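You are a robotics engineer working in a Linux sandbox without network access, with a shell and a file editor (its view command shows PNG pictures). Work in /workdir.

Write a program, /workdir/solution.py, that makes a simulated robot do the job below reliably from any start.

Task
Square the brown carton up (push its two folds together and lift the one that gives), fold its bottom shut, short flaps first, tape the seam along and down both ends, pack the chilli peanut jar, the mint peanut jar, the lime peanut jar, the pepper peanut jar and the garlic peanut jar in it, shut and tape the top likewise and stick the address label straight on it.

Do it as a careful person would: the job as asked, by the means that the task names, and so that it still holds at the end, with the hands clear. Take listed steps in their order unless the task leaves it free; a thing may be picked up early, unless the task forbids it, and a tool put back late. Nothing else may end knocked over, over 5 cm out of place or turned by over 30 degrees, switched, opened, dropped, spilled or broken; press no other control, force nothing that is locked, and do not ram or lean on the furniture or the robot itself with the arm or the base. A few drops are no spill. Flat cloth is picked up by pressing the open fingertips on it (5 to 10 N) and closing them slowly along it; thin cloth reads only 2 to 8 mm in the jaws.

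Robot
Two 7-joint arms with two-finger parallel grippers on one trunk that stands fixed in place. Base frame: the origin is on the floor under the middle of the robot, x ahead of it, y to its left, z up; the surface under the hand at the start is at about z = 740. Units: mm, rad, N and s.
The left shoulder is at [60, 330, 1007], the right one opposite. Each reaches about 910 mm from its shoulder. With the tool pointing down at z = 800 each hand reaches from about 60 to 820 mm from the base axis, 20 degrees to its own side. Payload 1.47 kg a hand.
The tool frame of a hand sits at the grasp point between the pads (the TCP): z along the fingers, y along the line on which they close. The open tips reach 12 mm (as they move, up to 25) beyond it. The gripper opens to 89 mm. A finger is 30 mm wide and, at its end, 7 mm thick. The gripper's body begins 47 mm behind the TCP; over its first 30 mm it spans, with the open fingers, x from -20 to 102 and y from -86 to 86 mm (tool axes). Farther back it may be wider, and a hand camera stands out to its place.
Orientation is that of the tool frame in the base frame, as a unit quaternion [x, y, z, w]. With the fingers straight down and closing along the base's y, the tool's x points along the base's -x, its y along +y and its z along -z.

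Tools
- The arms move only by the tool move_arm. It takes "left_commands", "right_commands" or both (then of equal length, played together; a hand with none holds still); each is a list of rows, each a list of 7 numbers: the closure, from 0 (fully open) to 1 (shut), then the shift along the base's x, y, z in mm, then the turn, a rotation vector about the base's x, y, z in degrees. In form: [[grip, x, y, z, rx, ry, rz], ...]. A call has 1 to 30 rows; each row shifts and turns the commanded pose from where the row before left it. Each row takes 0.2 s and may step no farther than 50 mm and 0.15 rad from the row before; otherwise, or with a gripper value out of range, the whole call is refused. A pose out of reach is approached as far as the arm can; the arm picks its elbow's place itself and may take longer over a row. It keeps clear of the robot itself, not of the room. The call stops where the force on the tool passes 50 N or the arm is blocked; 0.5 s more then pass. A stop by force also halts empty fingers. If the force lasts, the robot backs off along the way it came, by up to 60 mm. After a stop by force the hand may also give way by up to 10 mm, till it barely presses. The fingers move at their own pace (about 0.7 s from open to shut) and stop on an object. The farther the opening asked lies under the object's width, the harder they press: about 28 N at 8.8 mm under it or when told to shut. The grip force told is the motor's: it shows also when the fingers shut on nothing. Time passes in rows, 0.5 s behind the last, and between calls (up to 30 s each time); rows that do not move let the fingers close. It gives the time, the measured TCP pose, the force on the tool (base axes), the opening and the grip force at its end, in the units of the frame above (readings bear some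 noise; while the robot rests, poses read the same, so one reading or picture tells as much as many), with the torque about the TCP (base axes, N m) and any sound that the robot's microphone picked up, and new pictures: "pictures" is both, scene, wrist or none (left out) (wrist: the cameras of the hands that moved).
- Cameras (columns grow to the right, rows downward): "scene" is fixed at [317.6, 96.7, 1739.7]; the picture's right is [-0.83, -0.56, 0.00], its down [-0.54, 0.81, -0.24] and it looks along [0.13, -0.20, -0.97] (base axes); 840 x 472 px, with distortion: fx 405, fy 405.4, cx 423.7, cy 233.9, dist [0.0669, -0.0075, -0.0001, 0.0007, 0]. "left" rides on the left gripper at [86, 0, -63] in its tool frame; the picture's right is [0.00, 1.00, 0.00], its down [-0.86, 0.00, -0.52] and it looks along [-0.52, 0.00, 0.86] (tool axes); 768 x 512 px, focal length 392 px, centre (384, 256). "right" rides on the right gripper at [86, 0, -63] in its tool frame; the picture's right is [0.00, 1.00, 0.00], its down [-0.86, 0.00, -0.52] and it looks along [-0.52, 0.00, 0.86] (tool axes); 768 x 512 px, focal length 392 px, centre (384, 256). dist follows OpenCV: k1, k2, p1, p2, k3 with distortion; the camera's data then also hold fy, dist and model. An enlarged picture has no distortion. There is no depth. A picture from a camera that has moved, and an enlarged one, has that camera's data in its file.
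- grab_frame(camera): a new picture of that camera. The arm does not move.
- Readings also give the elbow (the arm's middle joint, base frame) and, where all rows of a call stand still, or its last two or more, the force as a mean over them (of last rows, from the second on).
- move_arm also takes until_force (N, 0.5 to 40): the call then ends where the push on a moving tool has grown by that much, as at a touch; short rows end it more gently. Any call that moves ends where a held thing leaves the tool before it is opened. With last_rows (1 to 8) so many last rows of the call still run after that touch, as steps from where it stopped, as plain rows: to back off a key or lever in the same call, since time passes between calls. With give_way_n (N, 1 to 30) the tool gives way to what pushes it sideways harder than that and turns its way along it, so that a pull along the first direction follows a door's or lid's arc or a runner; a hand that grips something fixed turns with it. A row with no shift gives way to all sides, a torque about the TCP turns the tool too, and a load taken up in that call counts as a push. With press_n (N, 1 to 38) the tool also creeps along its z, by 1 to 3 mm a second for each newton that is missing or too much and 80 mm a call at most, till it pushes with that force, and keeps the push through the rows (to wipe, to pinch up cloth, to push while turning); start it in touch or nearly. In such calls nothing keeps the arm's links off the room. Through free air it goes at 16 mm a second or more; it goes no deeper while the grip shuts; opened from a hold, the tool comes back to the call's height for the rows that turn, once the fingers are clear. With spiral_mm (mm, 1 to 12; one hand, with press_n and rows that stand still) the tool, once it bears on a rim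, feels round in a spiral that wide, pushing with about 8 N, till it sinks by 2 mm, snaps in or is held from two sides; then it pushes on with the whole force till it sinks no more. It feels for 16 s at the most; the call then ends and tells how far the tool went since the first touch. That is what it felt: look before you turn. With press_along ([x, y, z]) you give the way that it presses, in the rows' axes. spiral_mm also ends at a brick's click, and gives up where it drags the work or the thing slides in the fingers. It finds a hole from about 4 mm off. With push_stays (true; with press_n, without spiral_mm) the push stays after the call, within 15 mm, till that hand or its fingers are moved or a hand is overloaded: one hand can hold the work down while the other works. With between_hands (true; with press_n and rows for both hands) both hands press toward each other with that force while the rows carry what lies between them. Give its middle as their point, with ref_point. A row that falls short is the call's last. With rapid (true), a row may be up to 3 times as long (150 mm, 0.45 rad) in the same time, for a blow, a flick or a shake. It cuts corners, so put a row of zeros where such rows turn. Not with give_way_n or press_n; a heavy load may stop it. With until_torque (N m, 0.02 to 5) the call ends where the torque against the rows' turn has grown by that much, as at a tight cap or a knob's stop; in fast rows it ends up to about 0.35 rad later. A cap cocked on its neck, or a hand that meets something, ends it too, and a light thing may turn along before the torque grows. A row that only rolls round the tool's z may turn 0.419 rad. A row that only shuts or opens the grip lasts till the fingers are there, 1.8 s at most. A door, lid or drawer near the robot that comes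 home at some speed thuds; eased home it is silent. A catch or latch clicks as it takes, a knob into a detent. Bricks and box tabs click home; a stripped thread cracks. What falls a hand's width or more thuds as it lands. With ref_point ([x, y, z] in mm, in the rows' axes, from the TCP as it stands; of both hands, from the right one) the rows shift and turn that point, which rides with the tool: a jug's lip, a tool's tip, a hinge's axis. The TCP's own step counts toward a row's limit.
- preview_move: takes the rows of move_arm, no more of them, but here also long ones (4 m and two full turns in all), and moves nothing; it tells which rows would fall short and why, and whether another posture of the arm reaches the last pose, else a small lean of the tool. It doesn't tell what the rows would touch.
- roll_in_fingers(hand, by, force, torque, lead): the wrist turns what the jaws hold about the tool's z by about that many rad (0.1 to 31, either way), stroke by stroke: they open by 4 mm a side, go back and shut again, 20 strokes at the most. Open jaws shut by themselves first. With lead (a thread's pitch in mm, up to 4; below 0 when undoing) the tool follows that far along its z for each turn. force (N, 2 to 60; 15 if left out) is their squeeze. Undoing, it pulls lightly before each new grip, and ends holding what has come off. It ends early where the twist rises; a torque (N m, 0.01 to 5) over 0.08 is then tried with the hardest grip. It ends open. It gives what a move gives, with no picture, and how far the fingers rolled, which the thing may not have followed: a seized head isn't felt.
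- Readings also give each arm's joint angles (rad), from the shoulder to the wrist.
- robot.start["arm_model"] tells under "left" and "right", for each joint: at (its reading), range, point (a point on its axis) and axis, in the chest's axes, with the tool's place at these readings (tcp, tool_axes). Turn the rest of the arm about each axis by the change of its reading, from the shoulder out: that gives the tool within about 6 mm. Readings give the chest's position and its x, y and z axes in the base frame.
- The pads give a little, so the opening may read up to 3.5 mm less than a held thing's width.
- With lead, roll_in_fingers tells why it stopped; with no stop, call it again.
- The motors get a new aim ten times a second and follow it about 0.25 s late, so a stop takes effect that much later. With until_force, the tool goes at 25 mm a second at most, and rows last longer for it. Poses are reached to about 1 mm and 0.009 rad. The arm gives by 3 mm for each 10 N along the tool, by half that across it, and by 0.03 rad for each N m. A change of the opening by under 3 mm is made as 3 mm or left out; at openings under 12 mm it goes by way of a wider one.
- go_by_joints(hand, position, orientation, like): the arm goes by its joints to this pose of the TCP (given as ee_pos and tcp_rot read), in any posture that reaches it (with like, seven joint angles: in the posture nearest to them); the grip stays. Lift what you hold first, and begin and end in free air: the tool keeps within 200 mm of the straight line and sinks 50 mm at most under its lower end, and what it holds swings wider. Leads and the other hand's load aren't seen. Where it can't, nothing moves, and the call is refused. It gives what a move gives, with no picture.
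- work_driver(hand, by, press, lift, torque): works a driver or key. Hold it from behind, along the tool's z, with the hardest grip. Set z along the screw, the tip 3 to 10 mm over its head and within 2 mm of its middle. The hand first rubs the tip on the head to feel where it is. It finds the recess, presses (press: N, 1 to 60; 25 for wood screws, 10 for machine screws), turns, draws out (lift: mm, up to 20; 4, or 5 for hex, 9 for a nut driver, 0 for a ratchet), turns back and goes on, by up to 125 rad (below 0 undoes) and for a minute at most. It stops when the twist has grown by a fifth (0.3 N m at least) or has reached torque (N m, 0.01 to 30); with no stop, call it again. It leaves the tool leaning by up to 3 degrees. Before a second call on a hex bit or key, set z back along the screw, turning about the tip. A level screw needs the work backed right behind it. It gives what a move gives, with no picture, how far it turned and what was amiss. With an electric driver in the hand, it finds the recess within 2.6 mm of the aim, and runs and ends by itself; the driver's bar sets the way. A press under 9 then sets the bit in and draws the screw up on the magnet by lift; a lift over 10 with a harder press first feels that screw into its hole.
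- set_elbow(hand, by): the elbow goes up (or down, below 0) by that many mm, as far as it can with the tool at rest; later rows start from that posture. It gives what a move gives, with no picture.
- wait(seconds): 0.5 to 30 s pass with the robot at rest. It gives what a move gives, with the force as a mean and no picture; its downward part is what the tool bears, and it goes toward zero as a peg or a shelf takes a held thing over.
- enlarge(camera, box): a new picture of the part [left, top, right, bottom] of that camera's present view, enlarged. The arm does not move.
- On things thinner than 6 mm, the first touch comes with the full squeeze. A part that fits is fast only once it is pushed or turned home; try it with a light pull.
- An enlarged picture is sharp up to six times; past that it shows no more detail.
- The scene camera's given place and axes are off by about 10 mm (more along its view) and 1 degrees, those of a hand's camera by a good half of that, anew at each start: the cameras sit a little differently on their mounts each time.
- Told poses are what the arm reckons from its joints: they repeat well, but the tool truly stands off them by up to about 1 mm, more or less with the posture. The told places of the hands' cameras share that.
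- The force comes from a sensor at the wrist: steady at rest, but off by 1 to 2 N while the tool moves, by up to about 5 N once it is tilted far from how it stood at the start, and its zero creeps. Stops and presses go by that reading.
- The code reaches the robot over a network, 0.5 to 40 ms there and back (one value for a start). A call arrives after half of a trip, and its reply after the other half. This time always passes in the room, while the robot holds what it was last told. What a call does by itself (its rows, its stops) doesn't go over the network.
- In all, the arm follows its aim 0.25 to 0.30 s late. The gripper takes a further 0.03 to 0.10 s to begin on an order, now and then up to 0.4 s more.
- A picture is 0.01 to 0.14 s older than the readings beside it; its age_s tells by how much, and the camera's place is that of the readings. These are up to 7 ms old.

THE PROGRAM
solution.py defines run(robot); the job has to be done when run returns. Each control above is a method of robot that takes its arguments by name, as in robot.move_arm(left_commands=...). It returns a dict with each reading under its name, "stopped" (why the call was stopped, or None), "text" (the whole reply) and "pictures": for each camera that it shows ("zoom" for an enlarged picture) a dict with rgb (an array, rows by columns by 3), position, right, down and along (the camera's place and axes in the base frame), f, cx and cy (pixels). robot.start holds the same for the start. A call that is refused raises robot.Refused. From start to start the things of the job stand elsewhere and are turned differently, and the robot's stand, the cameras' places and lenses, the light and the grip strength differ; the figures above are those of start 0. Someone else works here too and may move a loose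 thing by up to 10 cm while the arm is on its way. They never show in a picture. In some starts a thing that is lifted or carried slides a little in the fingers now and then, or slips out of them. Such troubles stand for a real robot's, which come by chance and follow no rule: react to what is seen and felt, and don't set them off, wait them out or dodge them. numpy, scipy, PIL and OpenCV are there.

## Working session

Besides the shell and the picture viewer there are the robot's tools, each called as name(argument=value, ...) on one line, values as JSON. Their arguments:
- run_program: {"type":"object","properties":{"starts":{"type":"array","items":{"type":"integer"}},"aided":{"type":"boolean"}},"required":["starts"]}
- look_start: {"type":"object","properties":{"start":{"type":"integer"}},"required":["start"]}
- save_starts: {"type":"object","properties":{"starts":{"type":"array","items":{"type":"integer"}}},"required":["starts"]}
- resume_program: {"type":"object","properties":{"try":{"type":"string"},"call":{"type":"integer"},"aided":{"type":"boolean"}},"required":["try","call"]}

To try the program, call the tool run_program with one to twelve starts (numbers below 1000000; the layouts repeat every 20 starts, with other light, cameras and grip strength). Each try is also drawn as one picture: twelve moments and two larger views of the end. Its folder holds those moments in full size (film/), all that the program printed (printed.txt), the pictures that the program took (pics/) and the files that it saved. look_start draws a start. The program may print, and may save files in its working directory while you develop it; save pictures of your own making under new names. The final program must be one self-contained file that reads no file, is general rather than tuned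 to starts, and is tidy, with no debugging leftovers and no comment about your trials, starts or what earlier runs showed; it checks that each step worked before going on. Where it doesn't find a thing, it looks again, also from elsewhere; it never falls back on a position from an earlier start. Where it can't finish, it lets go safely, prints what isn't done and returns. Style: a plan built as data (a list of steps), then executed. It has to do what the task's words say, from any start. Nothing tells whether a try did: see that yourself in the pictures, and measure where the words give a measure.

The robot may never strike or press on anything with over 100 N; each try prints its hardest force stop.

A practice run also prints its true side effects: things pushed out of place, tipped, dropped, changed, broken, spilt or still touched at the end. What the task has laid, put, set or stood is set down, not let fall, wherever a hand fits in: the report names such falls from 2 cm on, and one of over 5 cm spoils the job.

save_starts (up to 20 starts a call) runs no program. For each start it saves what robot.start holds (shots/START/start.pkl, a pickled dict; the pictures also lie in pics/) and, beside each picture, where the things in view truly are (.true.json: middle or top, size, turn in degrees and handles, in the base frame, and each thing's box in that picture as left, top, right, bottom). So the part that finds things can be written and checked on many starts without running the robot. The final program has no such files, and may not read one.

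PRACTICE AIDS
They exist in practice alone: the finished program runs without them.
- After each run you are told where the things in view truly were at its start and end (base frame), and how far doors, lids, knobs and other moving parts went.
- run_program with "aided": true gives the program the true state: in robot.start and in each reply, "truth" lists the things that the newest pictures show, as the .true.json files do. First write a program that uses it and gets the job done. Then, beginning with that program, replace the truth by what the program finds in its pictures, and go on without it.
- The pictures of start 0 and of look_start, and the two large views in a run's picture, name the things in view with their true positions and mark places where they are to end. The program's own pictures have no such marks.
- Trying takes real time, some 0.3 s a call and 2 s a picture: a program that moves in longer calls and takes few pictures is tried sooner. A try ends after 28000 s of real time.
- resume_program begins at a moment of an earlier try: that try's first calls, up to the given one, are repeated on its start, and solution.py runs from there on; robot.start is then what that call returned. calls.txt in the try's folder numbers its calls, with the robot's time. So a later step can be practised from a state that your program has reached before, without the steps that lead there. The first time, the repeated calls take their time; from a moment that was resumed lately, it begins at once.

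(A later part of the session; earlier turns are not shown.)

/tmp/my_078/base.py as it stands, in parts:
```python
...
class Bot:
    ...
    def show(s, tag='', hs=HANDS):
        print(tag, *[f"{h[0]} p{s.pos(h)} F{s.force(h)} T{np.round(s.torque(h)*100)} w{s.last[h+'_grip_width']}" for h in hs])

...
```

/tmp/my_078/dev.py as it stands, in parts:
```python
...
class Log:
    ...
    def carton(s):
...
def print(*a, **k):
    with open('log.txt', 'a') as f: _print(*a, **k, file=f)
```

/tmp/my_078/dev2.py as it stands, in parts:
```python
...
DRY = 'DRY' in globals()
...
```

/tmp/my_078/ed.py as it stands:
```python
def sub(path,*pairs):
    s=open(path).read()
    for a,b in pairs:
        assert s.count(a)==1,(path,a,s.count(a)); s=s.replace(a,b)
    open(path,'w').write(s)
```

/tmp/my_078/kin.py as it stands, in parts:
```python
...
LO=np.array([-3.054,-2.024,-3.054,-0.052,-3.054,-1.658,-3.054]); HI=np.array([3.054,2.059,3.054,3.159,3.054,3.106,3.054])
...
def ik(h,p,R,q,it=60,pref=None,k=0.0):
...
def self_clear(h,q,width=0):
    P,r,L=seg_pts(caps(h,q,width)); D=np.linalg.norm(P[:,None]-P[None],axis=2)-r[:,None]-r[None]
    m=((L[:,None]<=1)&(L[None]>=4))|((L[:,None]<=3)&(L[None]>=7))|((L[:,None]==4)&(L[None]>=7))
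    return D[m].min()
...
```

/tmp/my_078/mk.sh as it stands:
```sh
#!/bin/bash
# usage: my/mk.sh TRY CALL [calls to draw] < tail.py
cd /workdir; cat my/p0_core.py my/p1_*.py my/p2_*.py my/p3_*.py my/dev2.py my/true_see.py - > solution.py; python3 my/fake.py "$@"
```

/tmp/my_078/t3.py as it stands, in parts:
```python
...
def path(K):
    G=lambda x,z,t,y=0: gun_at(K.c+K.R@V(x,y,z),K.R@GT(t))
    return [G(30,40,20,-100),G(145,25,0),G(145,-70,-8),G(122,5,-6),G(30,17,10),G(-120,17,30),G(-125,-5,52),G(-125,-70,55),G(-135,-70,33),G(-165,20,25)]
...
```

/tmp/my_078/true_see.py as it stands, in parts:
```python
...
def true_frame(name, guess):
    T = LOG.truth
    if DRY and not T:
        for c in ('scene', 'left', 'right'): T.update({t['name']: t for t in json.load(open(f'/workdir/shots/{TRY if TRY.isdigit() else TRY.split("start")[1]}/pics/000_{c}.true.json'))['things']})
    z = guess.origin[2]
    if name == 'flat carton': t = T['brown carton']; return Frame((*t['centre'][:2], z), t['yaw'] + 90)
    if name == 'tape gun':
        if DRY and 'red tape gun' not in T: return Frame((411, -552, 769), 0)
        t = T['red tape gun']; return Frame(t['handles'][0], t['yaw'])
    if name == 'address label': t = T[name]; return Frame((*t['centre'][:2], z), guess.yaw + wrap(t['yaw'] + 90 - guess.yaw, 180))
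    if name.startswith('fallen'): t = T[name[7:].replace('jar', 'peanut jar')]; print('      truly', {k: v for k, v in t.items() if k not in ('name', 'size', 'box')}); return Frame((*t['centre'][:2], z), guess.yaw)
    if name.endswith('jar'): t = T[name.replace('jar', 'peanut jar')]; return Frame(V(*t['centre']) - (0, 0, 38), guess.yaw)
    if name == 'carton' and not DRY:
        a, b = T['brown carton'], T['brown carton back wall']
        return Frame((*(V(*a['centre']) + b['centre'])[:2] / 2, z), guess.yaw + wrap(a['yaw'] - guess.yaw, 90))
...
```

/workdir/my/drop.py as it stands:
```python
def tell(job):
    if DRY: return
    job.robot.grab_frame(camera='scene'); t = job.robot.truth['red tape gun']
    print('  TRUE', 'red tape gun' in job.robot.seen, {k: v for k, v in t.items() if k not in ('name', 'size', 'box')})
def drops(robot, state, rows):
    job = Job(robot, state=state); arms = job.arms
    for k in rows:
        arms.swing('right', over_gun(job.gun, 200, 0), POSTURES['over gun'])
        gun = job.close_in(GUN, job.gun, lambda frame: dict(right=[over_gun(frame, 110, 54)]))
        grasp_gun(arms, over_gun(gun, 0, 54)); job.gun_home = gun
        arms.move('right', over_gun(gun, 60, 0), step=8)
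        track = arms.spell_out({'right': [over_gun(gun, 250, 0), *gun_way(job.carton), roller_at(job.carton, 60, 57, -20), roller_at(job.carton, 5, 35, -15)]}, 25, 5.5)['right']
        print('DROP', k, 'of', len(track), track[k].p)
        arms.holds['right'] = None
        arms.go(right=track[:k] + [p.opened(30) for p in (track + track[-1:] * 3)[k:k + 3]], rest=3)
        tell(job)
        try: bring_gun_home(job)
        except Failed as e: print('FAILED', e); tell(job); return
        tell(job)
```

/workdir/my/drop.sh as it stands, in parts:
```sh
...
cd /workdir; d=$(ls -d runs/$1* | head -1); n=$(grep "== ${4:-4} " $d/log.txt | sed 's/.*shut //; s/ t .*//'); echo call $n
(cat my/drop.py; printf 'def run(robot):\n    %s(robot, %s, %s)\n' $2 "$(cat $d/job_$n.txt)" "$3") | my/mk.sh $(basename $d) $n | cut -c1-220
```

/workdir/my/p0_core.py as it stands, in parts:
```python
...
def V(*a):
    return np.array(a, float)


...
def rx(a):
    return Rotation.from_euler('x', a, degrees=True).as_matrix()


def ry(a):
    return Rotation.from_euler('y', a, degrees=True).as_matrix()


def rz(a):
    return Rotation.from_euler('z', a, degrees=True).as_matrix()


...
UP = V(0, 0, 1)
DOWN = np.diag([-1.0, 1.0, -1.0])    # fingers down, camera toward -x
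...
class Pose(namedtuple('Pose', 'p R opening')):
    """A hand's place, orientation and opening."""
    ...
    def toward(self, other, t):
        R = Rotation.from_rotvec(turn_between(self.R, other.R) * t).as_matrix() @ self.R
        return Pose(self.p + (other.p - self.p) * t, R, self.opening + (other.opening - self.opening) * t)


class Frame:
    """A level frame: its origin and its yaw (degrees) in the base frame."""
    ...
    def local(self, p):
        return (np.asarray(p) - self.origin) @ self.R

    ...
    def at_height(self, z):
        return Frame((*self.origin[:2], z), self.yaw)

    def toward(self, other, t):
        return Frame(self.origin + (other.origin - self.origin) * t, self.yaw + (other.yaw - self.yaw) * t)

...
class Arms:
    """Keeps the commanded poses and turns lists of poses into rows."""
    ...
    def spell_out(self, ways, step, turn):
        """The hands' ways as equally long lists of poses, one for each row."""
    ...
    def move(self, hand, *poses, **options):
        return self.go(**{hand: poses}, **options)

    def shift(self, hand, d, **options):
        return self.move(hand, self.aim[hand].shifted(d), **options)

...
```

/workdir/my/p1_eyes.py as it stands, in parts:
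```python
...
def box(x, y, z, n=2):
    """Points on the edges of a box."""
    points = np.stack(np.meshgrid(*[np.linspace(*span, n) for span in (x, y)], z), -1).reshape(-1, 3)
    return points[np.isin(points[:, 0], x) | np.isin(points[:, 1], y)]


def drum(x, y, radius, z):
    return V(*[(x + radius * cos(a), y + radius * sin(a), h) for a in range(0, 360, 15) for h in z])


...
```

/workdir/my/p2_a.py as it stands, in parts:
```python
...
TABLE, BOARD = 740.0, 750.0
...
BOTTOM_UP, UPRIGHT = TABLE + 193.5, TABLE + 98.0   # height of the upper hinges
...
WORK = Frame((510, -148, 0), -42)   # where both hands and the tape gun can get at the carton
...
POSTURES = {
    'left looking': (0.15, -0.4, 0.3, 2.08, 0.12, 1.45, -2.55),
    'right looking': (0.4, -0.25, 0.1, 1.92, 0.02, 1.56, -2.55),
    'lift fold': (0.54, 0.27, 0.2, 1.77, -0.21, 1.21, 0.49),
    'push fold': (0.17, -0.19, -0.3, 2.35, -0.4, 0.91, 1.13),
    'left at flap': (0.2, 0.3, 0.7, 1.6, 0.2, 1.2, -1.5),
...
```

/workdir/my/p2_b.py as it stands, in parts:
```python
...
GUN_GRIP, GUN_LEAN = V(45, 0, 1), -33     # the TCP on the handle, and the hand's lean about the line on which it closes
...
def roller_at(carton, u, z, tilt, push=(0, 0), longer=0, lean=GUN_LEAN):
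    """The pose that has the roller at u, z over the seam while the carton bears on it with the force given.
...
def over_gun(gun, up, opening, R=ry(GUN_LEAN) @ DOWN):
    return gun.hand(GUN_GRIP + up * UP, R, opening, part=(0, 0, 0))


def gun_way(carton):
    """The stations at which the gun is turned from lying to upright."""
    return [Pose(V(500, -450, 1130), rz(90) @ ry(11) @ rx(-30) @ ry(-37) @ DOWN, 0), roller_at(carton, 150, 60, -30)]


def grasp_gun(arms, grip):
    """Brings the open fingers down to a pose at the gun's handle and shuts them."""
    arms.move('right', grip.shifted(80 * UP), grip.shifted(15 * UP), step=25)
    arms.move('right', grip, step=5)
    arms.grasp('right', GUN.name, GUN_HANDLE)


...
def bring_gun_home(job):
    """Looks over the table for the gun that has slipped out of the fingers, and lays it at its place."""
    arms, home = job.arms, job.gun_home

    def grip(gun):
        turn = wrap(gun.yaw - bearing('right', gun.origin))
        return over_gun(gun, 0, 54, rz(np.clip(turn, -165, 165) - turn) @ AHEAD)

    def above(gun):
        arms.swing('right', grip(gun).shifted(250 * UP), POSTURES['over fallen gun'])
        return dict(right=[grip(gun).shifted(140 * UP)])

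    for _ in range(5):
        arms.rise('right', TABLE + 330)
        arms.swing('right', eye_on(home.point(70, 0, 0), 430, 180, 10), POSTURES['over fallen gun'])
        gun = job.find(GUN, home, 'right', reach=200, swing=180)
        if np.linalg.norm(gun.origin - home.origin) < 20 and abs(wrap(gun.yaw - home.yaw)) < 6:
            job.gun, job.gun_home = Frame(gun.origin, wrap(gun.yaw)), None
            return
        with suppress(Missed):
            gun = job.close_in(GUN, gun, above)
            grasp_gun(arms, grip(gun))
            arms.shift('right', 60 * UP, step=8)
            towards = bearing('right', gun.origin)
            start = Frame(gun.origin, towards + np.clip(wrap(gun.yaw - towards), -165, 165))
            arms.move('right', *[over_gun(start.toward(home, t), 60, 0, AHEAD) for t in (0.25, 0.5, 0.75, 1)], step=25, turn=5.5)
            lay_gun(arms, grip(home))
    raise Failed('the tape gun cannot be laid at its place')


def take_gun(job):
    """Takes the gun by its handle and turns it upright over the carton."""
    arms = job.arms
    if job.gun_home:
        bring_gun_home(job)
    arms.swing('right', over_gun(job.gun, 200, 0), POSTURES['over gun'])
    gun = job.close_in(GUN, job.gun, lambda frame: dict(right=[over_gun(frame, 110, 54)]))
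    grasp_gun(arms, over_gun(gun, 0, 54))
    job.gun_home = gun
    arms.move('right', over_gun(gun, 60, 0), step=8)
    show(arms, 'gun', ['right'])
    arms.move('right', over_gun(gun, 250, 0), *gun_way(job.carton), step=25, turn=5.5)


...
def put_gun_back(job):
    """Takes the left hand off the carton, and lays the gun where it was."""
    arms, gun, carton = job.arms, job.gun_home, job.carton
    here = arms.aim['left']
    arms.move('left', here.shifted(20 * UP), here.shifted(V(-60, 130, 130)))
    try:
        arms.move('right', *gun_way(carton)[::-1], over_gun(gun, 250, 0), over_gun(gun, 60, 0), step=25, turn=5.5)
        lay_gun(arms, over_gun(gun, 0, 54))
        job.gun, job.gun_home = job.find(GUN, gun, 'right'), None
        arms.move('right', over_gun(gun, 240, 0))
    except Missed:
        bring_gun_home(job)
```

resume_program(try="079_start16", call=90, aided=true)

```text
start 16: the program ran to its end; ended at 241 s after 20 calls; force stops 0; side effects: carton back bottom is still touched; carton front bottom is still touched; picture: runs/080_start16/film.png
truly, at the start (base frame, mm): brown carton middle [475.0, -125.0, 742.0], turned -90.0 degrees; chilli peanut jar middle [373.0, 166.0, 788.0], turned -99.0 degrees; brown carton inside top [430.0, -125.0, 838.0], turned -90.0 degrees; mint peanut jar middle [419.0, 74.0, 788.0], turned -90.0 degrees; lime peanut jar middle [465.0, 166.0, 788.0], turned -81.0 degrees; pepper peanut jar middle [511.0, 74.0, 788.0], turned -99.0 degrees; garlic peanut jar middle [557.0, 166.0, 788.0], turned -90.0 degrees; address label middle [669.0, 85.0, 815.0], turned -90.0 degrees; brown carton left bottom flap middle [380.0, -105.0, 749.0], turned to 0.0 degrees (shut 90.0, open 0.0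); brown carton front bottom flap middle [376.0, -125.0, 742.0], turned to 0.0 degrees (shut 90.0, open 0.0); brown carton left wall middle [475.0, -105.0, 749.0], turned to 2.0 degrees (shut 90.0, open 0.0); jar board middle [465.0, 120.0, 745.0], turned -90.0 degrees; brown carton left top flap middle [570.0, -105.0, 749.0], turned to 0.0 degrees (shut 90.0, open 0.0); brown carton front top flap middle [574.0, -125.0, 742.0], turned to 0.0 degrees (shut 90.0, open 0.0); brown carton back bottom flap middle [376.0, -315.0, 752.0], turned to 0.0 degrees (shut 90.0, open 0.0); brown carton back wall middle [475.0, -315.0, 752.0], turned to 178.0 degrees (shut 90.0, open 0.0)
truly, at the end (base frame, mm): brown carton middle [581.0, -79.0, 886.0], turned 136.0 degrees; chilli peanut jar middle [373.0, 166.0, 788.0], turned -99.0 degrees; brown carton inside top [514.0, -149.0, 931.0], turned 136.0 degrees; mint peanut jar middle [419.0, 74.0, 788.0], turned -90.0 degrees; lime peanut jar middle [465.0, 166.0, 788.0], turned -81.0 degrees; pepper peanut jar middle [511.0, 74.0, 788.0], turned -99.0 degrees; garlic peanut jar middle [557.0, 166.0, 788.0], turned -90.0 degrees; address label middle [669.0, 85.0, 815.0], turned -90.0 degrees; brown carton right bottom flap middle [461.0, -100.0, 933.0], turned to 90.0 degrees (shut 90.0, open 0.0); brown carton back bottom flap middle [475.0, -179.0, 937.0], turned to 90.2 degrees (shut 90.0, open 0.0); brown carton right wall middle [428.0, -65.0, 886.0], turned to 88.0 degrees (shut 90.0, open 0.0); brown carton front bottom flap middle [548.0, -114.0, 937.0], turned to 90.2 degrees (shut 90.0, open 0.0); brown carton back wall middle [442.0, -214.0, 886.0], turned to 92.0 degrees (shut 90.0, open 0.0); brown carton left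 bottom flap middle [562.0, -193.0, 933.0], turned to 90.0 degrees (shut 90.0, open 0.0); brown carton right top flap middle [428.0, -65.0, 792.0], turned to 0.5 degrees (shut 90.0, open 0.0); brown carton left wall middle [595.0, -228.0, 886.0], turned to 88.0 degrees (shut 90.0, open 0.0)
truly, parts that move: brown carton left bottom flap turns from 90 (shut) to 0 (open) degrees: 0 at the start, 0 to 90 on the way, 90 at the end; brown carton front bottom flap turns from 90 (shut) to 0 (open) degrees: 0 at the start, -6.7 to 90.2 on the way, 90.2 at the end; brown carton left wall turns from 90 (shut) to 0 (open) degrees: 2 at the start, 2 to 128.4 on the way, 88 at the end; brown carton left top flap turns from 90 (shut) to 0 (open) degrees: 0 at the start, 0 to 0.1 on the way, 0.1 at the end; brown carton front top flap turns from 90 (shut) to 0 (open) degrees: 0 at the start, -1.2 to 2.3 on the way, 0.8 at the end; brown carton back bottom flap turns from 90 (shut) to 0 (open) degrees: 0 at the start, -6.3 to 90.3 on the way, 90.2 at the end; brown carton back wall turns from 90 (shut) to 0 (open) degrees: 178 at the start, 51.6 to 178 on the way, 92 at the end; brown carton back top flap turns from 90 (shut) to 0 (open) degrees: 0 at the start, -0.1 to 4.1 on the way, 1.7 at the end
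```

```bash
cd /workdir; cut -c1-250 runs/080_start16/log.txt; ls runs/080_start16/pics
```

```text
[4] see tape gun [ 410.2 -552.7  769. ] -0.3 fit 0.95 moved 1 err [-0.8 -0.7  0. ] -0.3 0.6s
DROP 8 of 54 [ 457.7 -547.2 1026.1]
   [9 move_arm] heard: thud
  TRUE False {'centre': [434.0, -464.0, 789.0], 'yaw': -24.0, 'tilt': 90, 'foot_top_z': [676.0, 903.0], 'handles': [[349.0, -426.0, 772.0]]}
[13] see tape gun [ 279.6 -364.1  769. ] -55.6 fit -0.51 moved 229 err [-88.5  28.4  -3. ] -31.6 11.9s
[15] see tape gun [ 279.  -361.5  769. ] -56.0 fit -0.51 moved 232 err [-90.2  30.5  -3. ] -32.0 11.1s
[17] see tape gun [ 275.4 -360.8  769. ] -55.7 fit -0.55 moved 234 err [-93.7  29.6  -3. ] -31.7 11.5s
[19] see tape gun [ 277.5 -359.2  769. ] -56.9 fit -0.56 moved 235 err [-92.5  32.   -3. ] -32.9 11.1s
FAILED the tape gun is not to be seen
  TRUE False {'centre': [434.0, -464.0, 789.0], 'yaw': -24.0, 'tilt': 90, 'foot_top_z': [676.0, 903.0], 'handles': [[349.0, -426.0, 772.0]]}
120_right.json
120_right.png
127_scene.json
127_scene.png
130_right.json
130_right.png
133_right.json
133_right.png
136_right.json
136_right.png
139_right.json
139_right.png
140_scene.json
140_scene.png
```

View /workdir/runs/080_start16/film.png

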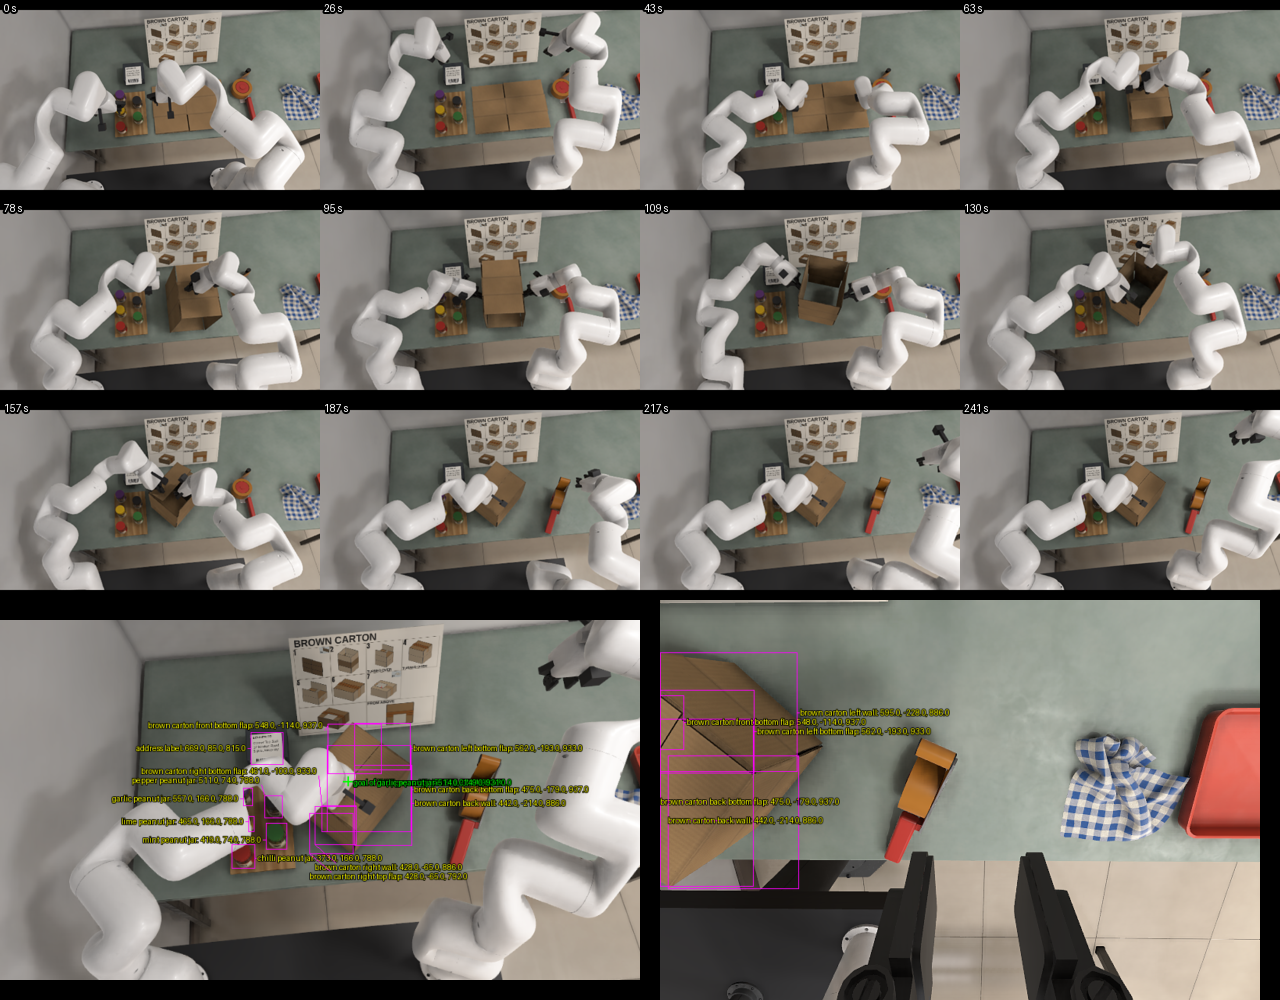

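```bash
cd /workdir; sed -n 1,200p my/kin.py | cut -c1-220 | head -70; cat > my/gp.py <<'E'
import sys; sys.path.insert(0,'/workdir/my')
from kin import *
import kin
g={'DRY':True}; exec(open('/workdir/my/p0_core.py').read()+open('/workdir/my/p1_eyes.py').read()+open('/workdir/my/p2_a.py').read()+open('/workdir/my/p2_b.py').read(),g); globals().update({k:v for k,v in g.items() if k in 'V Pose Frame rz ry rx DOWN over_gun roller_at WORK BOTTOM_UP UPRIGHT GUN_GRIP POSTURES Arms gun_way box drum'.split()})
PTS=np.vstack([box((-58,70),(-11,11),(-14,14)),drum(130,27,56,(-29,0,26)),drum(236,-33,14,(-29,0,26)),drum(235,10,14,(-29,26))])-GUN_GRIP
def G(p,yaw,pitch,roll): return Pose(V(*p),rz(yaw)@ry(pitch)@rx(roll)@ry(-33)@DOWN,0)
def check(way,home,carton,verbose=False):
    class A: aim={'right':over_gun(home,0,0)}
    tr=Arms.spell_out(A,{'right':way},25,5.5)['right']
    q,e=ik('right',A.aim['right'].p,A.aim['right'].R,np.array(POSTURES['over gun']),it=150); out=[]
    for k,p in enumerate(tr):
        q,e=ik('right',p.p,p.R,q); pts=p.p+PTS@(p.R@(ry(-39)@DOWN).T).T
        l=carton.local(pts); c=np.linalg.norm(np.maximum(np.c_[np.abs(l[:,:2])-(120,99),l[:,2]-6],0),axis=1).min()
        out.append((k,e,c,pts[:,2].min()-740,np.minimum(q-LO,HI-q).min(),q[3],self_clear('right',q,0),pts[:,0].min(),*q))
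    o=np.array(out)
    if verbose: print(np.round(o[::3],2))
    print(len(tr),'err %.0f carton %.0f low %.0f limit %.2f elbow %.2f self %.0f | high rows %d'%(o[:,1].max(),o[:,2].min(),o[3:,3].min(),o[:,4].min(),o[:,5].min(),o[:,6].min(),(o[:,3]>80).sum()),np.round(q,2))
np.set_printoptions(suppress=True,linewidth=200)
HOMES=[Frame((411,-552,769),0),Frame((400,-492,769),-22),Frame((383,-565,769),15),Frame((411,-587,769),9),Frame((363,-535,769),0)]
E
python3 - <<'E'
exec(open('/workdir/my/gp.py').read())
for z in (BOTTOM_UP,UPRIGHT):
  c=WORK.at_height(z)
  for h in HOMES[:3]:
    check([over_gun(h,60,0),over_gun(h,250,0),*gun_way(c)],h,c)
    check([over_gun(h,70,0),G((510,-560,840),50,0,0),G((550,-550,850),125,0,0),G((610,-480,z+170),138,30,-45),gun_way(c)[1]],h,c,h is HOMES[0] and z>900)
E
```

```text
import numpy as np, cv2
from scipy.spatial.transform import Rotation as Rot
PT=np.array([[0,0,0],[0,0,0],[0,0,293],[52.5,0,293],[-25,0,635.5],[-25,0,635.5],[-101,0,732.5]],float)
TCP=np.array([-101,0,882.3]); R0=np.diag([-1.,-1,1])
LO=np.array([-3.054,-2.024,-3.054,-0.052,-3.054,-1.658,-3.054]); HI=np.array([3.054,2.059,3.054,3.159,3.054,3.106,3.054])
def base(h): return np.array([60,330 if h=='left' else -330,1007.])
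def axes(h):
    s=-1 if h=='left' else 1
    return np.array([[0,0,s],[0,1,0],[0,0,s],[0,1,0],[0,0,s],[0,1,0],[0,0,s]],float)
def rotm(a,t):
    K=np.array([[0,-a[2],a[1]],[a[2],0,-a[0]],[-a[1],a[0],0]]); return np.eye(3)+np.sin(t)*K+(1-np.cos(t))*K@K
def fk(h,q):
    R=np.eye(3);t=base(h);A=axes(h);F=[];P=[];W=[]
    for i in range(7):
        P.append(R@PT[i]+t);W.append(R@A[i])
        Ri=rotm(A[i],q[i]); t=t+R@(PT[i]-Ri@PT[i]);R=R@Ri;F.append((R,t))
    p=R@TCP+t;P=np.array(P);W=np.array(W)
    J=np.vstack([np.cross(W,p-P).T,W.T])
    return p,R@R0,J,F
def ik(h,p,R,q,it=60,pref=None,k=0.0):
    q=np.array(q,float)
    for _ in range(it):
        a,B,J,_F=fk(h,q); e=np.r_[(p-a)/300,Rot.from_matrix(R@B.T).as_rotvec()]; J=J.copy(); J[:3]/=300
        n=np.linalg.norm(e)
        if n<2e-4 and k==0: break
        if n>0.3: e*=0.3/n
        w=np.ones(7)
        for rep in range(3):
            Jw=J*w; Ji=Jw.T@np.linalg.inv(Jw@Jw.T+1e-4*np.eye(6)); dq=w*(Ji@e)
            if k: dq+=w*((np.eye(7)-Ji@Jw)@(k*((pref if pref is not None else (LO+HI)/2)-q)))
            bad=((q+dq<LO)|(q+dq>HI))&(w>0)
            if not bad.any(): break
            w[bad]=0
        q=np.clip(q+dq,LO,HI)
    a,B,_J,_F=fk(h,q)
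    return q,np.linalg.norm(p-a)+300*np.linalg.norm(Rot.from_matrix(R@B.T).as_rotvec())
# link, from, to, radius (zero pose coordinates)
CAPS=[(0,(0,0,-267),(0,0,0),50),(1,(0,0,0),(0,-90,0),50),(1,(0,-90,0),(0,-75,70),48),(1,(0,-75,70),(0,0,130),46),(1,(0,0,130),(0,0,200),46),
      (2,(0,0,200),(52.5,0,293),47),(3,(52.5,0,293),(52.5,80,293),46),(3,(52.5,80,293),(-25,40,370),45),(3,(-25,40,370),(-25,0,400),43),(3,(-25,0,400),(-25,0,480),42),
      (4,(-25,0,480),(-25,70,550),32),(4,(-25,70,550),(-25,82,635.5),34),(5,(-25,70,635.5),(-25,-10,635.5),39),(5,(-25,-5,635.5),(-101,0,630),39),(5,(-101,0,630),(-101,0,725),38)]
HAND=[((0,-17,-130),(0,17,-130),33),((0,-25,-70),(0,25,-70),27),((0,-22,-100),(0,22,-100),30),((95,0,-78),(95,0,-78),22),((90,0,-80),(35,0,-125),8),((-42,0,-95),(-42,0,-110),17)]
def caps(h,q,width=0):
    mirror=h=='right'
    p,R,J,F=fk(h,q);out=[]
    m=np.array([1,-1 if mirror else 1,1])
    for l,a,b,r in CAPS:
        Q,t=F[l]; out.append((Q@(m*a)+t,Q@(m*b)+t,r,l))
    for a,b,r in HAND: out.append((R@np.array(a,float)+p,R@np.array(b,float)+p,r,7))
    e=12+12.5*np.sqrt(max(0,1-(width/89)**2))
    for s in (1,-1):
        for x in (-9,9): out.append((R@np.array([x,s*(width/2+5),e-6])+p,R@np.array([x,s*(width/2+7),e-50])+p,6,8))
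        out.append((R@np.array([0,s*(width/2+9),e-50])+p,R@np.array([0,s*(44+width*0.38),-40-width*0.35])+p,9,8))
    return out

def seg_pts(cs,step=15):
    P=[];Rr=[];L=[]
    for a,b,r,l in cs:
        n=int(np.linalg.norm(b-a)/step)+2
        for t in np.linspace(0,1,n): P.append(a+(b-a)*t);Rr.append(r);L.append(l)
    return np.array(P),np.array(Rr),np.array(L)
def box_dist(P,c,half,R=np.eye(3)):
    q=np.abs((P-np.array(c,float))@R)-np.array(half,float)
_l=Rot.from_euler('y',20,degrees=True).as_matrix()
WORLD={'table':((650,-400,640),(355,950,100),np.eye(3)),'board':((460,120,745),(135,95,5),np.eye(3)),'feeder':((705,95,777),(65,85,38),np.eye(3)),
       'leaflet':((797,-220,872),(4,210,141),_l),'trunk':((40,0,640),(140,470,100),np.eye(3)),'wall':((500,590,1000),(1000,100,1000),np.eye(3)),'gun':((500,-530,770),(160,75,32),np.eye(3)),'mast':((-90,0,1200),(30,35,500
def clear(h,q,width=0,extra={},minlink=1,maxlink=8):
    P,r,L=seg_pts(caps(h,q,width)); k=(L>=minlink)&(L<=maxlink); P,r,L=P[k],r[k],L[k]; out={}
    for n,(c,hf,R) in {**WORLD,**extra}.items():
        d=box_dist(P,c,hf,R)-r; i=d.argmin(); out[n]=(round(d[i]),int(L[i]))
49 err 0 carton 41 low 62 limit 0.57 elbow 1.28 self 83 | high rows 45 [ 0.05  0.5  -0.56  1.28  1.34  1.57 -1.12]
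[[  0.     0.02 167.19   2.07   0.68   2.48  84.02 352.    -0.19   0.18  -0.31   2.48   1.69   0.31   1.05]
 [  3.     0.   160.85  48.74   0.64   2.51  85.59 356.83  -0.19   0.04  -0.34   2.51   1.29   0.35   1.34]
 [  6.     0.   142.93  48.74   0.75   2.4   84.85 376.11  -0.24   0.12  -0.37   2.4    1.13   0.56   1.23]
 [  9.     0.   128.47  48.74   0.9    2.26  84.2  402.3   -0.28   0.22  -0.39   2.26   1.     0.77   1.1 ]
 [ 12.     0.   118.63  48.74   1.08   2.08  83.75 434.72  -0.32   0.34  -0.38   2.08   0.9    0.97   0.97]
 [ 15.     0.    80.04  50.88   1.25   1.91  83.48 466.33  -0.36   0.44  -0.36   1.91   0.78   1.15   0.84]
 [ 18.     0.    49.66  53.02   1.44   1.72  83.45 455.97  -0.39   0.54  -0.32   1.72   0.67   1.32   0.7 ]
 [ 21.     0.    43.03  55.16   1.41   1.53  83.65 440.94  -0.4    0.65  -0.29   1.53   0.56   1.47   0.56]
 [ 24.     0.    57.35  57.31   1.31   1.33  84.12 428.17  -0.4    0.75  -0.25   1.33   0.44   1.61   0.42]
 [ 27.     0.01  79.77  73.38   1.31   1.26  84.93 417.91  -0.39   0.74  -0.21   1.26   0.38   1.65   0.25]
 [ 30.     0.    62.97 115.84   1.42   1.37  86.04 423.35  -0.4    0.55  -0.17   1.37   0.43   1.58   0.09]
 [ 33.     0.    43.71 159.34   1.46   1.41  87.43 438.32  -0.43   0.42  -0.13   1.41   0.52   1.55  -0.08]
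 [ 36.     0.    46.27 205.91   1.46   1.4   89.02 462.51  -0.46   0.33  -0.09   1.4    0.64   1.53  -0.24]
 [ 39.     0.    42.24 218.96   1.47   1.42  91.21 499.47  -0.46   0.3   -0.03   1.42   0.76   1.47  -0.45]
 [ 42.     0.    43.22 216.7    1.48   1.42  93.88 535.06  -0.45   0.32   0.03   1.42   0.88   1.41  -0.68]
 [ 45.     0.    47.91 218.72   1.42   1.37  94.44 576.75  -0.43   0.38   0.1    1.37   0.98   1.38  -0.91]]
48 err 0 carton 38 low 49 limit 0.62 elbow 1.20 self 83 | high rows 20 [-0.42  0.45  0.14  1.3   1.04  1.37 -1.06]
53 err 0 carton 41 low 62 limit 0.00 elbow 1.29 self 83 | high rows 49 [-0.16  0.46 -0.24  1.29  1.19  1.47 -1.1 ]
52 err 0 carton 38 low 49 limit 0.13 elbow 1.19 self 83 | high rows 20 [ 2.04 -1.28 -1.34  1.34 -0.51  1.12 -0.31]
47 err 0 carton 41 low 62 limit 0.56 elbow 1.27 self 83 | high rows 43 [ 0.25  0.6  -0.92  1.27  1.53  1.7  -1.14]
45 err 0 carton 38 low 49 limit 0.59 elbow 1.18 self 83 | high rows 20 [-0.18  0.46 -0.21  1.29  1.18  1.46 -1.1 ]
49 err 0 carton 47 low 62 limit 0.57 elbow 1.46 self 83 | high rows 45 [ 0.07  0.54 -0.54  1.46  1.37  1.47 -1.32]
48 err 0 carton 42 low 49 limit 0.62 elbow 1.20 self 83 | high rows 18 [-0.44  0.49  0.18  1.48  1.07  1.25 -1.25]
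53 err 0 carton 47 low 62 limit 0.00 elbow 1.47 self 83 | high rows 49 [-0.15  0.49 -0.22  1.47  1.23  1.37 -1.29]
52 err 0 carton 42 low 49 limit 0.13 elbow 1.19 self 83 | high rows 18 [ 1.97 -1.43 -1.4   1.52 -0.62  1.   -0.36]
47 err 0 carton 47 low 62 limit 0.56 elbow 1.46 self 83 | high rows 43 [ 0.29  0.64 -0.89  1.46  1.55  1.62 -1.33]
45 err 0 carton 42 low 49 limit 0.59 elbow 1.18 self 83 | high rows 18 [-0.18  0.49 -0.17  1.47  1.21  1.35 -1.29]
```

```bash
cd /workdir; python3 - <<'E'
import sys; sys.path.insert(0,'my')
from ed import sub
s=open('my/p2_b.py').read()
a=s.index("def gun_way("); b=s.index("def grasp_gun(")
s=s[:a]+'''def gun_way(carton):
    """The stations at which the gun is swung round low over the table, and then raised and turned upright."""
    stations = [((510, -560, TABLE + 100), rz(35)), ((550, -550, TABLE + 110), rz(125)),
                ((610, -480, carton.origin[2] + 170), rz(138) @ ry(30) @ rx(-45))]
    return [Pose(V(*p), R @ ry(GUN_LEAN) @ DOWN, 0) for p, R in stations] + [roller_at(carton, 150, 60, -30)]


'''+s[b:]
open('my/p2_b.py','w').write(s)
sub('my/p2_b.py',("""    arms.move('right', over_gun(gun, 60, 0), step=8)
    show(arms, 'gun', ['right'])
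    arms.move('right', over_gun(gun, 250, 0), *gun_way(job.carton), step=25, turn=5.5)
""","""    arms.move('right', over_gun(gun, 70, 0), step=8)
    show(arms, 'gun', ['right'])
    arms.move('right', *gun_way(job.carton), step=25, turn=5.5)
"""),("over_gun(gun, 250, 0), over_gun(gun, 60, 0), step=25","over_gun(gun, 70, 0), step=25"),
("arms.shift('right', 60 * UP, step=8)","arms.shift('right', 70 * UP, step=8)"),("start.toward(home, t), 60,","start.toward(home, t), 70,"))
sub('my/true_see.py',("if DRY and 'red tape gun' not in T: return Frame((411, -552, 769), 0)","if DRY and 'red tape gun' not in T: import os; g = eval(os.environ.get('GUN', '411,-552,0')); return Frame((*g[:2], 769), g[2])"))
sub('my/drop.py',("over_gun(gun, 60, 0)","over_gun(gun, 70, 0)"),("[over_gun(gun, 250, 0), *gun_way","[*gun_way"))
E
for g in 411,-552,0 400,-492,-22 383,-565,15 411,-587,9 363,-535,0 388,-513,-11; do echo GUN $g; GUN=$g my/mk.sh 15 0 </dev/null | grep -v "link 8" | cut -c1-170 | awk '!/^call (1|3[0-9]|8[01]):/'; grep -E "^== (5|6|7|18|19|20) " /tmp/dry/log.txt | sed 's/\] \[/]|[/' | cut -d'|' -f2 | tr '\n' ' '; echo; done
```

```text
GUN 411,-552,0
call 1 swing left: wall 6
call 40: pair -6.0 links (8, 8) row 0
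call 41: pair -7.0 links (8, 8) row 0
call 42: pair 18.0 links (8, 8) row 0
call 86: pair 6.0 links (8, 8) row 8
call 87: pair 23.0 links (8, 8) row 0
call 154 swing left: sink 2
call 184 swing left: line -5
call 185 swing right: sink 17
call 294 swing left: pair 17
call 313: pair 6.0 links (8, 8) row 8
call 314: pair 23.0 links (8, 8) row 0
call 367: right self 12.55 row 12
call 368: right self 4.56 row 5
call 369: right self 6.38 row 0
call 370: right self 13.88 row 2
call 382 swing left: sink -24
dry ok 429 calls 698 s {'left': array([-0. , -0. ,  0.4,  2.6, -0.9, -0.4,  2.2]), 'right': array([ 0.2, -0. ,  0.1,  2. , -0. ,  1.2,  1. ])}
[-0.35, 0.45, 0.03, 1.29, 1.08, 1.4, -1.07] [0.02, -0.43, 0.1, 2.21, 0.99, 0.76, -1.25] [-0.13, -0.42, -0.45, 2.49, 0.24, 0.56, 2.38] [-0.36, 0.48, 0.07, 1.48, 1.12, 1.28, -1.26] [0.06, -0.38, 0.11, 2.39, 1.23, 0.61, -1.54] [-0.12, -0.43, -0.46, 2.49, 0.24, 0.56, 2.38] 
GUN 400,-492,-22
call 1 swing left: wall 6
call 40: pair -6.0 links (8, 8) row 0
call 41: pair -7.0 links (8, 8) row 0
call 42: pair 18.0 links (8, 8) row 0
call 86: pair 6.0 links (8, 8) row 8
call 87: pair 23.0 links (8, 8) row 0
call 98: right limit 0.01 j7 row 0
call 101: right limit 0.05 j7 row 1; right jump -1.04 row 2
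call 104: right limit 0.02 j7 row 6; right jump -0.62 row 7
call 148: right limit 0.06 j7 row 27
call 149: right limit 0.0 j7 row 0; right jump -0.65 row 1
call 151: right jump -1.05 row 2; right limit 0.05 j7 row 2
call 154 swing left: sink 2
call 184 swing left: line -5
call 185 swing right: sink 17
call 294 swing left: pair 17
call 313: pair 6.0 links (8, 8) row 8
call 314: pair 23.0 links (8, 8) row 0
call 325: right limit 0.01 j7 row 0
call 328: right limit 0.05 j7 row 1; right jump -1.04 row 2
call 331: right limit 0.02 j7 row 6; right jump -0.62 row 7
call 375: right limit 0.07 j7 row 27
call 376: right limit 0.0 j7 row 0; right jump -0.65 row 1
call 378: right jump -1.05 row 2; right limit 0.05 j7 row 2
call 382 swing left: sink -24
dry ok 429 calls 701 s {'left': array([-0. , -0. ,  0.4,  2.6, -0.9, -0.4,  2.2]), 'right': array([ 0.2, -0. ,  0.1,  2. , -0. ,  1.2,  1. ])}
[2.07, -1.37, -1.24, 1.33, -0.66, 1.18, -0.24] [1.67, -1.18, -0.98, 2.21, -1.0, 0.77, 0.12] [-0.96, -0.62, 0.5, 2.63, 0.63, 0.57, 2.62] [1.99, -1.53, -1.31, 1.51, -0.76, 1.06, -0.29] [1.63, -1.27, -1.18, 2.39, -1.24, 0.62, 0.19] [-0.96, -0.62, 0.5, 2.63, 0.63, 0.57, 2.62] 
GUN 383,-565,15
call 1 swing left: wall 6
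call 40: pair -6.0 links (8, 8) row 0
call 41: pair -7.0 links (8, 8) row 0
call 42: pair 18.0 links (8, 8) row 0
call 86: pair 6.0 links (8, 8) row 8
call 87: pair 23.0 links (8, 8) row 0
call 154 swing left: sink 2
call 184 swing left: line -5
call 185 swing right: sink 17
call 294 swing left: pair 17
call 313: pair 6.0 links (8, 8) row 8
call 314: pair 23.0 links (8, 8) row 0
call 367: right self 13.26 row 12
call 368: right self 6.56 row 5
call 369: right self 7.8 row 0
call 370: right self 13.26 row 2
call 382 swing left: sink -24
dry ok 429 calls 696 s {'left': array([-0. , -0. ,  0.4,  2.6, -0.9, -0.4,  2.2]), 'right': array([ 0.2, -0. ,  0.1,  2. , -0. ,  1.2,  1. ])}
[-0.45, 0.45, 0.18, 1.3, 1.02, 1.36, -1.05] [-0.15, -0.44, 0.23, 2.2, 1.06, 0.82, -1.28] [-0.27, -0.43, -0.42, 2.45, 0.42, 0.78, 1.93] [-0.47, 0.49, 0.22, 1.48, 1.05, 1.24, -1.24] [-0.11, -0.39, 0.25, 2.38, 1.28, 0.67, -1.56] [-0.25, -0.43, -0.44, 2.45, 0.41, 0.77, 1.94] 
GUN 411,-587,9
call 1 swing left: wall 6
call 40: pair -6.0 links (8, 8) row 0
call 41: pair -7.0 links (8, 8) row 0
call 42: pair 18.0 links (8, 8) row 0
call 86: pair 6.0 links (8, 8) row 8
call 87: pair 23.0 links (8, 8) row 0
call 154 swing left: sink 2
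call 184 swing left: line -5
call 185 swing right: sink 17
call 294 swing left: pair 17
call 313: pair 6.0 links (8, 8) row 8
call 314: pair 23.0 links (8, 8) row 0
call 367: right self 13.69 row 12
call 368: right self 8.29 row 5
call 369: right self 8.77 row 0
call 370: right self 13.22 row 2
call 382 swing left: sink -24
dry ok 429 calls 697 s {'left': array([-0. , -0. ,  0.4,  2.6, -0.9, -0.4,  2.2]), 'right': array([ 0.2, -0. ,  0.1,  2. , -0. ,  1.2,  1. ])}
[-0.49, 0.46, 0.24, 1.3, 1.0, 1.34, -1.05] [-0.22, -0.45, 0.28, 2.2, 1.09, 0.84, -1.3] [-0.26, -0.31, -0.42, 2.37, 0.47, 0.71, 1.99] [-0.52, 0.5, 0.28, 1.49, 1.03, 1.22, -1.23] [-0.16, -0.39, 0.3, 2.38, 1.3, 0.69, -1.57] [-0.23, -0.31, -0.45, 2.37, 0.45, 0.71, 2.01] 
GUN 363,-535,0
call 1 swing left: wall 6
call 40: pair -6.0 links (8, 8) row 0
call 41: pair -7.0 links (8, 8) row 0
call 42: pair 18.0 links (8, 8) row 0
call 86: pair 6.0 links (8, 8) row 8
call 87: pair 23.0 links (8, 8) row 0
call 154 swing left: sink 2
call 155 swing right: line 18; sink -146
call 184 swing left: line -5
call 185 swing right: sink 17
call 294 swing left: pair 17
call 313: pair 6.0 links (8, 8) row 8
call 314: pair 23.0 links (8, 8) row 0
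call 367: right self 14.97 row 12
call 368: right self 9.21 row 6
call 369: right self 10.78 row 0
call 382 swing left: sink -24
call 383 swing right: sink -106
dry ok 429 calls 698 s {'left': array([-0. , -0. ,  0.4,  2.6, -0.9, -0.4,  2.2]), 'right': array([ 0.2, -0. ,  0.1,  2. , -0. ,  1.2,  1. ])}
[-0.07, 0.47, -0.38, 1.28, 1.25, 1.51, -1.11] [0.47, -0.45, -0.25, 2.24, 0.77, 0.62, -1.11] [1.46, 0.84, -2.37, 2.53, 1.16, 1.19, 1.7] [-0.06, 0.51, -0.34, 1.47, 1.28, 1.41, -1.3] [0.57, -0.4, -0.32, 2.41, 1.04, 0.45, -1.43] [1.45, 0.85, -2.36, 2.53, 1.17, 1.21, 1.7] 
GUN 388,-513,-11
call 1 swing left: wall 6
call 40: pair -6.0 links (8, 8) row 0
call 41: pair -7.0 links (8, 8) row 0
call 42: pair 18.0 links (8, 8) row 0
call 86: pair 6.0 links (8, 8) row 8
call 87: pair 23.0 links (8, 8) row 0
call 154 swing left: sink 2
call 184 swing left: line -5
call 185 swing right: sink 17
call 294 swing left: pair 17
call 313: pair 6.0 links (8, 8) row 8
call 314: pair 23.0 links (8, 8) row 0
call 382 swing left: sink -24
dry ok 429 calls 700 s {'left': array([-0. , -0. ,  0.4,  2.6, -0.9, -0.4,  2.2]), 'right': array([ 0.2, -0. ,  0.1,  2. , -0. ,  1.2,  1. ])}
[2.03, -1.22, -1.39, 1.35, -0.42, 1.1, -0.36] [1.52, -0.99, -0.98, 2.24, -0.73, 0.6, -0.05] [-0.39, -0.56, -0.13, 2.65, 0.22, 0.51, 2.65] [1.96, -1.37, -1.45, 1.53, -0.53, 0.97, -0.4] [1.51, -1.02, -1.18, 2.43, -0.95, 0.4, 0.02] [-0.38, -0.56, -0.14, 2.65, 0.21, 0.51, 2.66] 
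```

```bash
cd /workdir; python3 - <<'E'
import json,glob,re,numpy as np
seen=set()
for d in sorted(glob.glob('runs/07[1-9]*')):
    try: t=open(d+'/log.txt').read(); L={s['n']:s for s in map(json.loads,open(d+'/states.jsonl'))}
    except: continue
    m=re.search(r'\[(\d+)\] gun r p',t); g=re.search(r'see tape gun \[(.*?)\] (\S+)',t); e=re.search(r'== 5 take the tape gun (\d+)',t); b=re.search(r'\[(\d+)\] gun down',t)
    lay=int(d.split('start')[1])%20
    if not(m and e and b) or lay in seen: continue
    seen.add(lay); n=int(m.group(1))
    q=lambda n: ' '.join('%5.2f'%x for x in L[n]['right_joint angles'])
    print(d[5:].ljust(12), g.group(1)[:14], g.group(2).rjust(5), '|', q(n-1),'|',q(int(e.group(1))),'|',q(int(b.group(1))))
E
```

```text
071_start32   385.6 -532.5   -6.0 |  0.45  0.30 -0.93  2.56  1.99  0.43  0.95 |  0.21  0.58 -0.85  1.27  1.50  1.68 -1.14 |  0.95  0.93 -1.41  2.64  2.06  1.00  1.27
071_start33   363.5 -534.6    0.3 |  0.26  0.18 -0.79  2.62  1.92  0.41  0.82 |  0.14  0.54 -0.71  1.28  1.41  1.63 -1.13 |  0.91  0.80 -1.44  2.68  1.97  0.98  1.11
071_start35   411.  -552.8    0.4 | -0.09  0.27 -0.41  2.46  1.84  0.36  0.92 |  0.05  0.53 -0.57  1.25  1.35  1.59 -1.12 |  0.21  0.32 -0.73  2.47  1.85  0.46  0.96
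071_start37   412.2 -550.8    0.4 | -0.09  0.27 -0.41  2.45  1.81  0.36  0.95 |  0.07  0.52 -0.59  1.27  1.37  1.58 -1.13 |  0.18  0.31 -0.70  2.46  1.84  0.46  0.95
071_start38   410.3 -551.     0.4 | -0.09  0.26 -0.41  2.46  1.85  0.36  0.92 |  0.06  0.53 -0.59  1.24  1.37  1.61 -1.12 |  0.19  0.30 -0.72  2.48  1.84  0.46  0.95
072_start40   387.7 -512.7  -11.1 |  1.52 -0.53 -2.00  2.80  0.49 -0.51  2.17 |  2.04 -0.82 -1.81  1.36  0.24  1.06 -0.70 |  1.52 -0.55 -2.00  2.80  0.46 -0.53  2.18
072_start41   384.8 -546.1   -6.1 |  0.29  0.28 -0.81  2.54  1.97  0.40  0.94 |  0.24  0.58 -0.88  1.29  1.51  1.68 -1.15 |  0.90  1.00 -1.42  2.62  2.06  1.08  1.28
072_start42   412.7 -541.4   13.7 | -0.21  0.25 -0.32  2.47  1.60  0.45  0.91 | -0.04  0.53 -0.44  1.21  1.30  1.56 -1.10 |  0.10  0.28 -0.64  2.48  1.65  0.55  0.90
072_start44   400.6 -492.6  -22.1 | -2.13 -0.64  1.90  2.59  2.19  0.47  1.42 | -0.68  0.53  0.55  1.26  0.84  1.29 -0.99 | -0.30  0.21 -0.10  2.43  2.85  0.10  0.28
072_start45   371.3 -552.5    5.1 | -0.15  0.18 -0.44  2.57  1.74  0.41  0.85 |  0.01  0.48 -0.49  1.29  1.31  1.54 -1.13 | -0.01  0.20 -0.59  2.56  1.73  0.45  0.86
072_start46   383.7 -565.2   15.1 | -0.34  0.22 -0.31  2.51  1.52  0.51  0.85 | -0.13  0.49 -0.29  1.24  1.22  1.52 -1.10 | -0.08  0.23 -0.58  2.51  1.56  0.56  0.84
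072_start47   411.5 -524.1  -14.1 |  1.61 -0.60 -2.00  2.68  0.72 -0.53  2.01 |  2.06 -0.78 -1.88  1.36  0.32  1.07 -0.75 |  0.73  0.51 -1.12  2.52  2.12  0.49  1.17
072_start48   407.6 -537.1    6.9 | -0.09  0.24 -0.42  2.49  1.75  0.41  0.89 | -0.01  0.52 -0.49  1.23  1.31  1.57 -1.11 |  0.23  0.28 -0.74  2.51  1.78  0.50  0.91
073_start11   386.  -554.6    2.1 | -0.10  0.23 -0.46  2.52  1.80  0.39  0.88 |  0.07  0.53 -0.60  1.25  1.37  1.60 -1.13 |  0.14  0.25 -0.72  2.53  1.81  0.47  0.89
073_start14   384.2 -556.     0.8 | -0.11  0.22 -0.46  2.52  1.81  0.39  0.88 |  0.01  0.53 -0.52  1.23  1.33  1.58 -1.11 |  0.44  0.34 -1.01  2.55  1.82  0.56  0.97
073_start16   410.5 -552.     0.1 | -0.13  0.27 -0.38  2.45  1.84  0.35  0.92 |  0.07  0.52 -0.60  1.27  1.36  1.59 -1.13 |  0.13  0.29 -0.65  2.46  1.82  0.42  0.98
073_start30   399.  -552.7   -6.3 |  0.11  0.28 -0.62  2.48  1.95  0.37  0.94 |  0.21  0.57 -0.84  1.27  1.48  1.68 -1.14 |  0.84  0.95 -1.38  2.57  2.05  1.03  1.27
073_start43   402.4 -536.3  -13.8 |  1.48 -0.71 -1.90  2.66  0.85 -0.57  1.78 |  0.25  0.62 -0.94  1.26  1.55  1.73 -1.14 |  0.73  0.52 -1.16  2.54  2.10  0.54  1.16
073_start9    410.7 -587.3    9.3 | -0.37  0.28 -0.25  2.41  1.55  0.45  0.94 | -0.11  0.46 -0.31  1.29  1.23  1.49 -1.11 | -0.12  0.31 -0.52  2.40  1.59  0.53  0.95
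```

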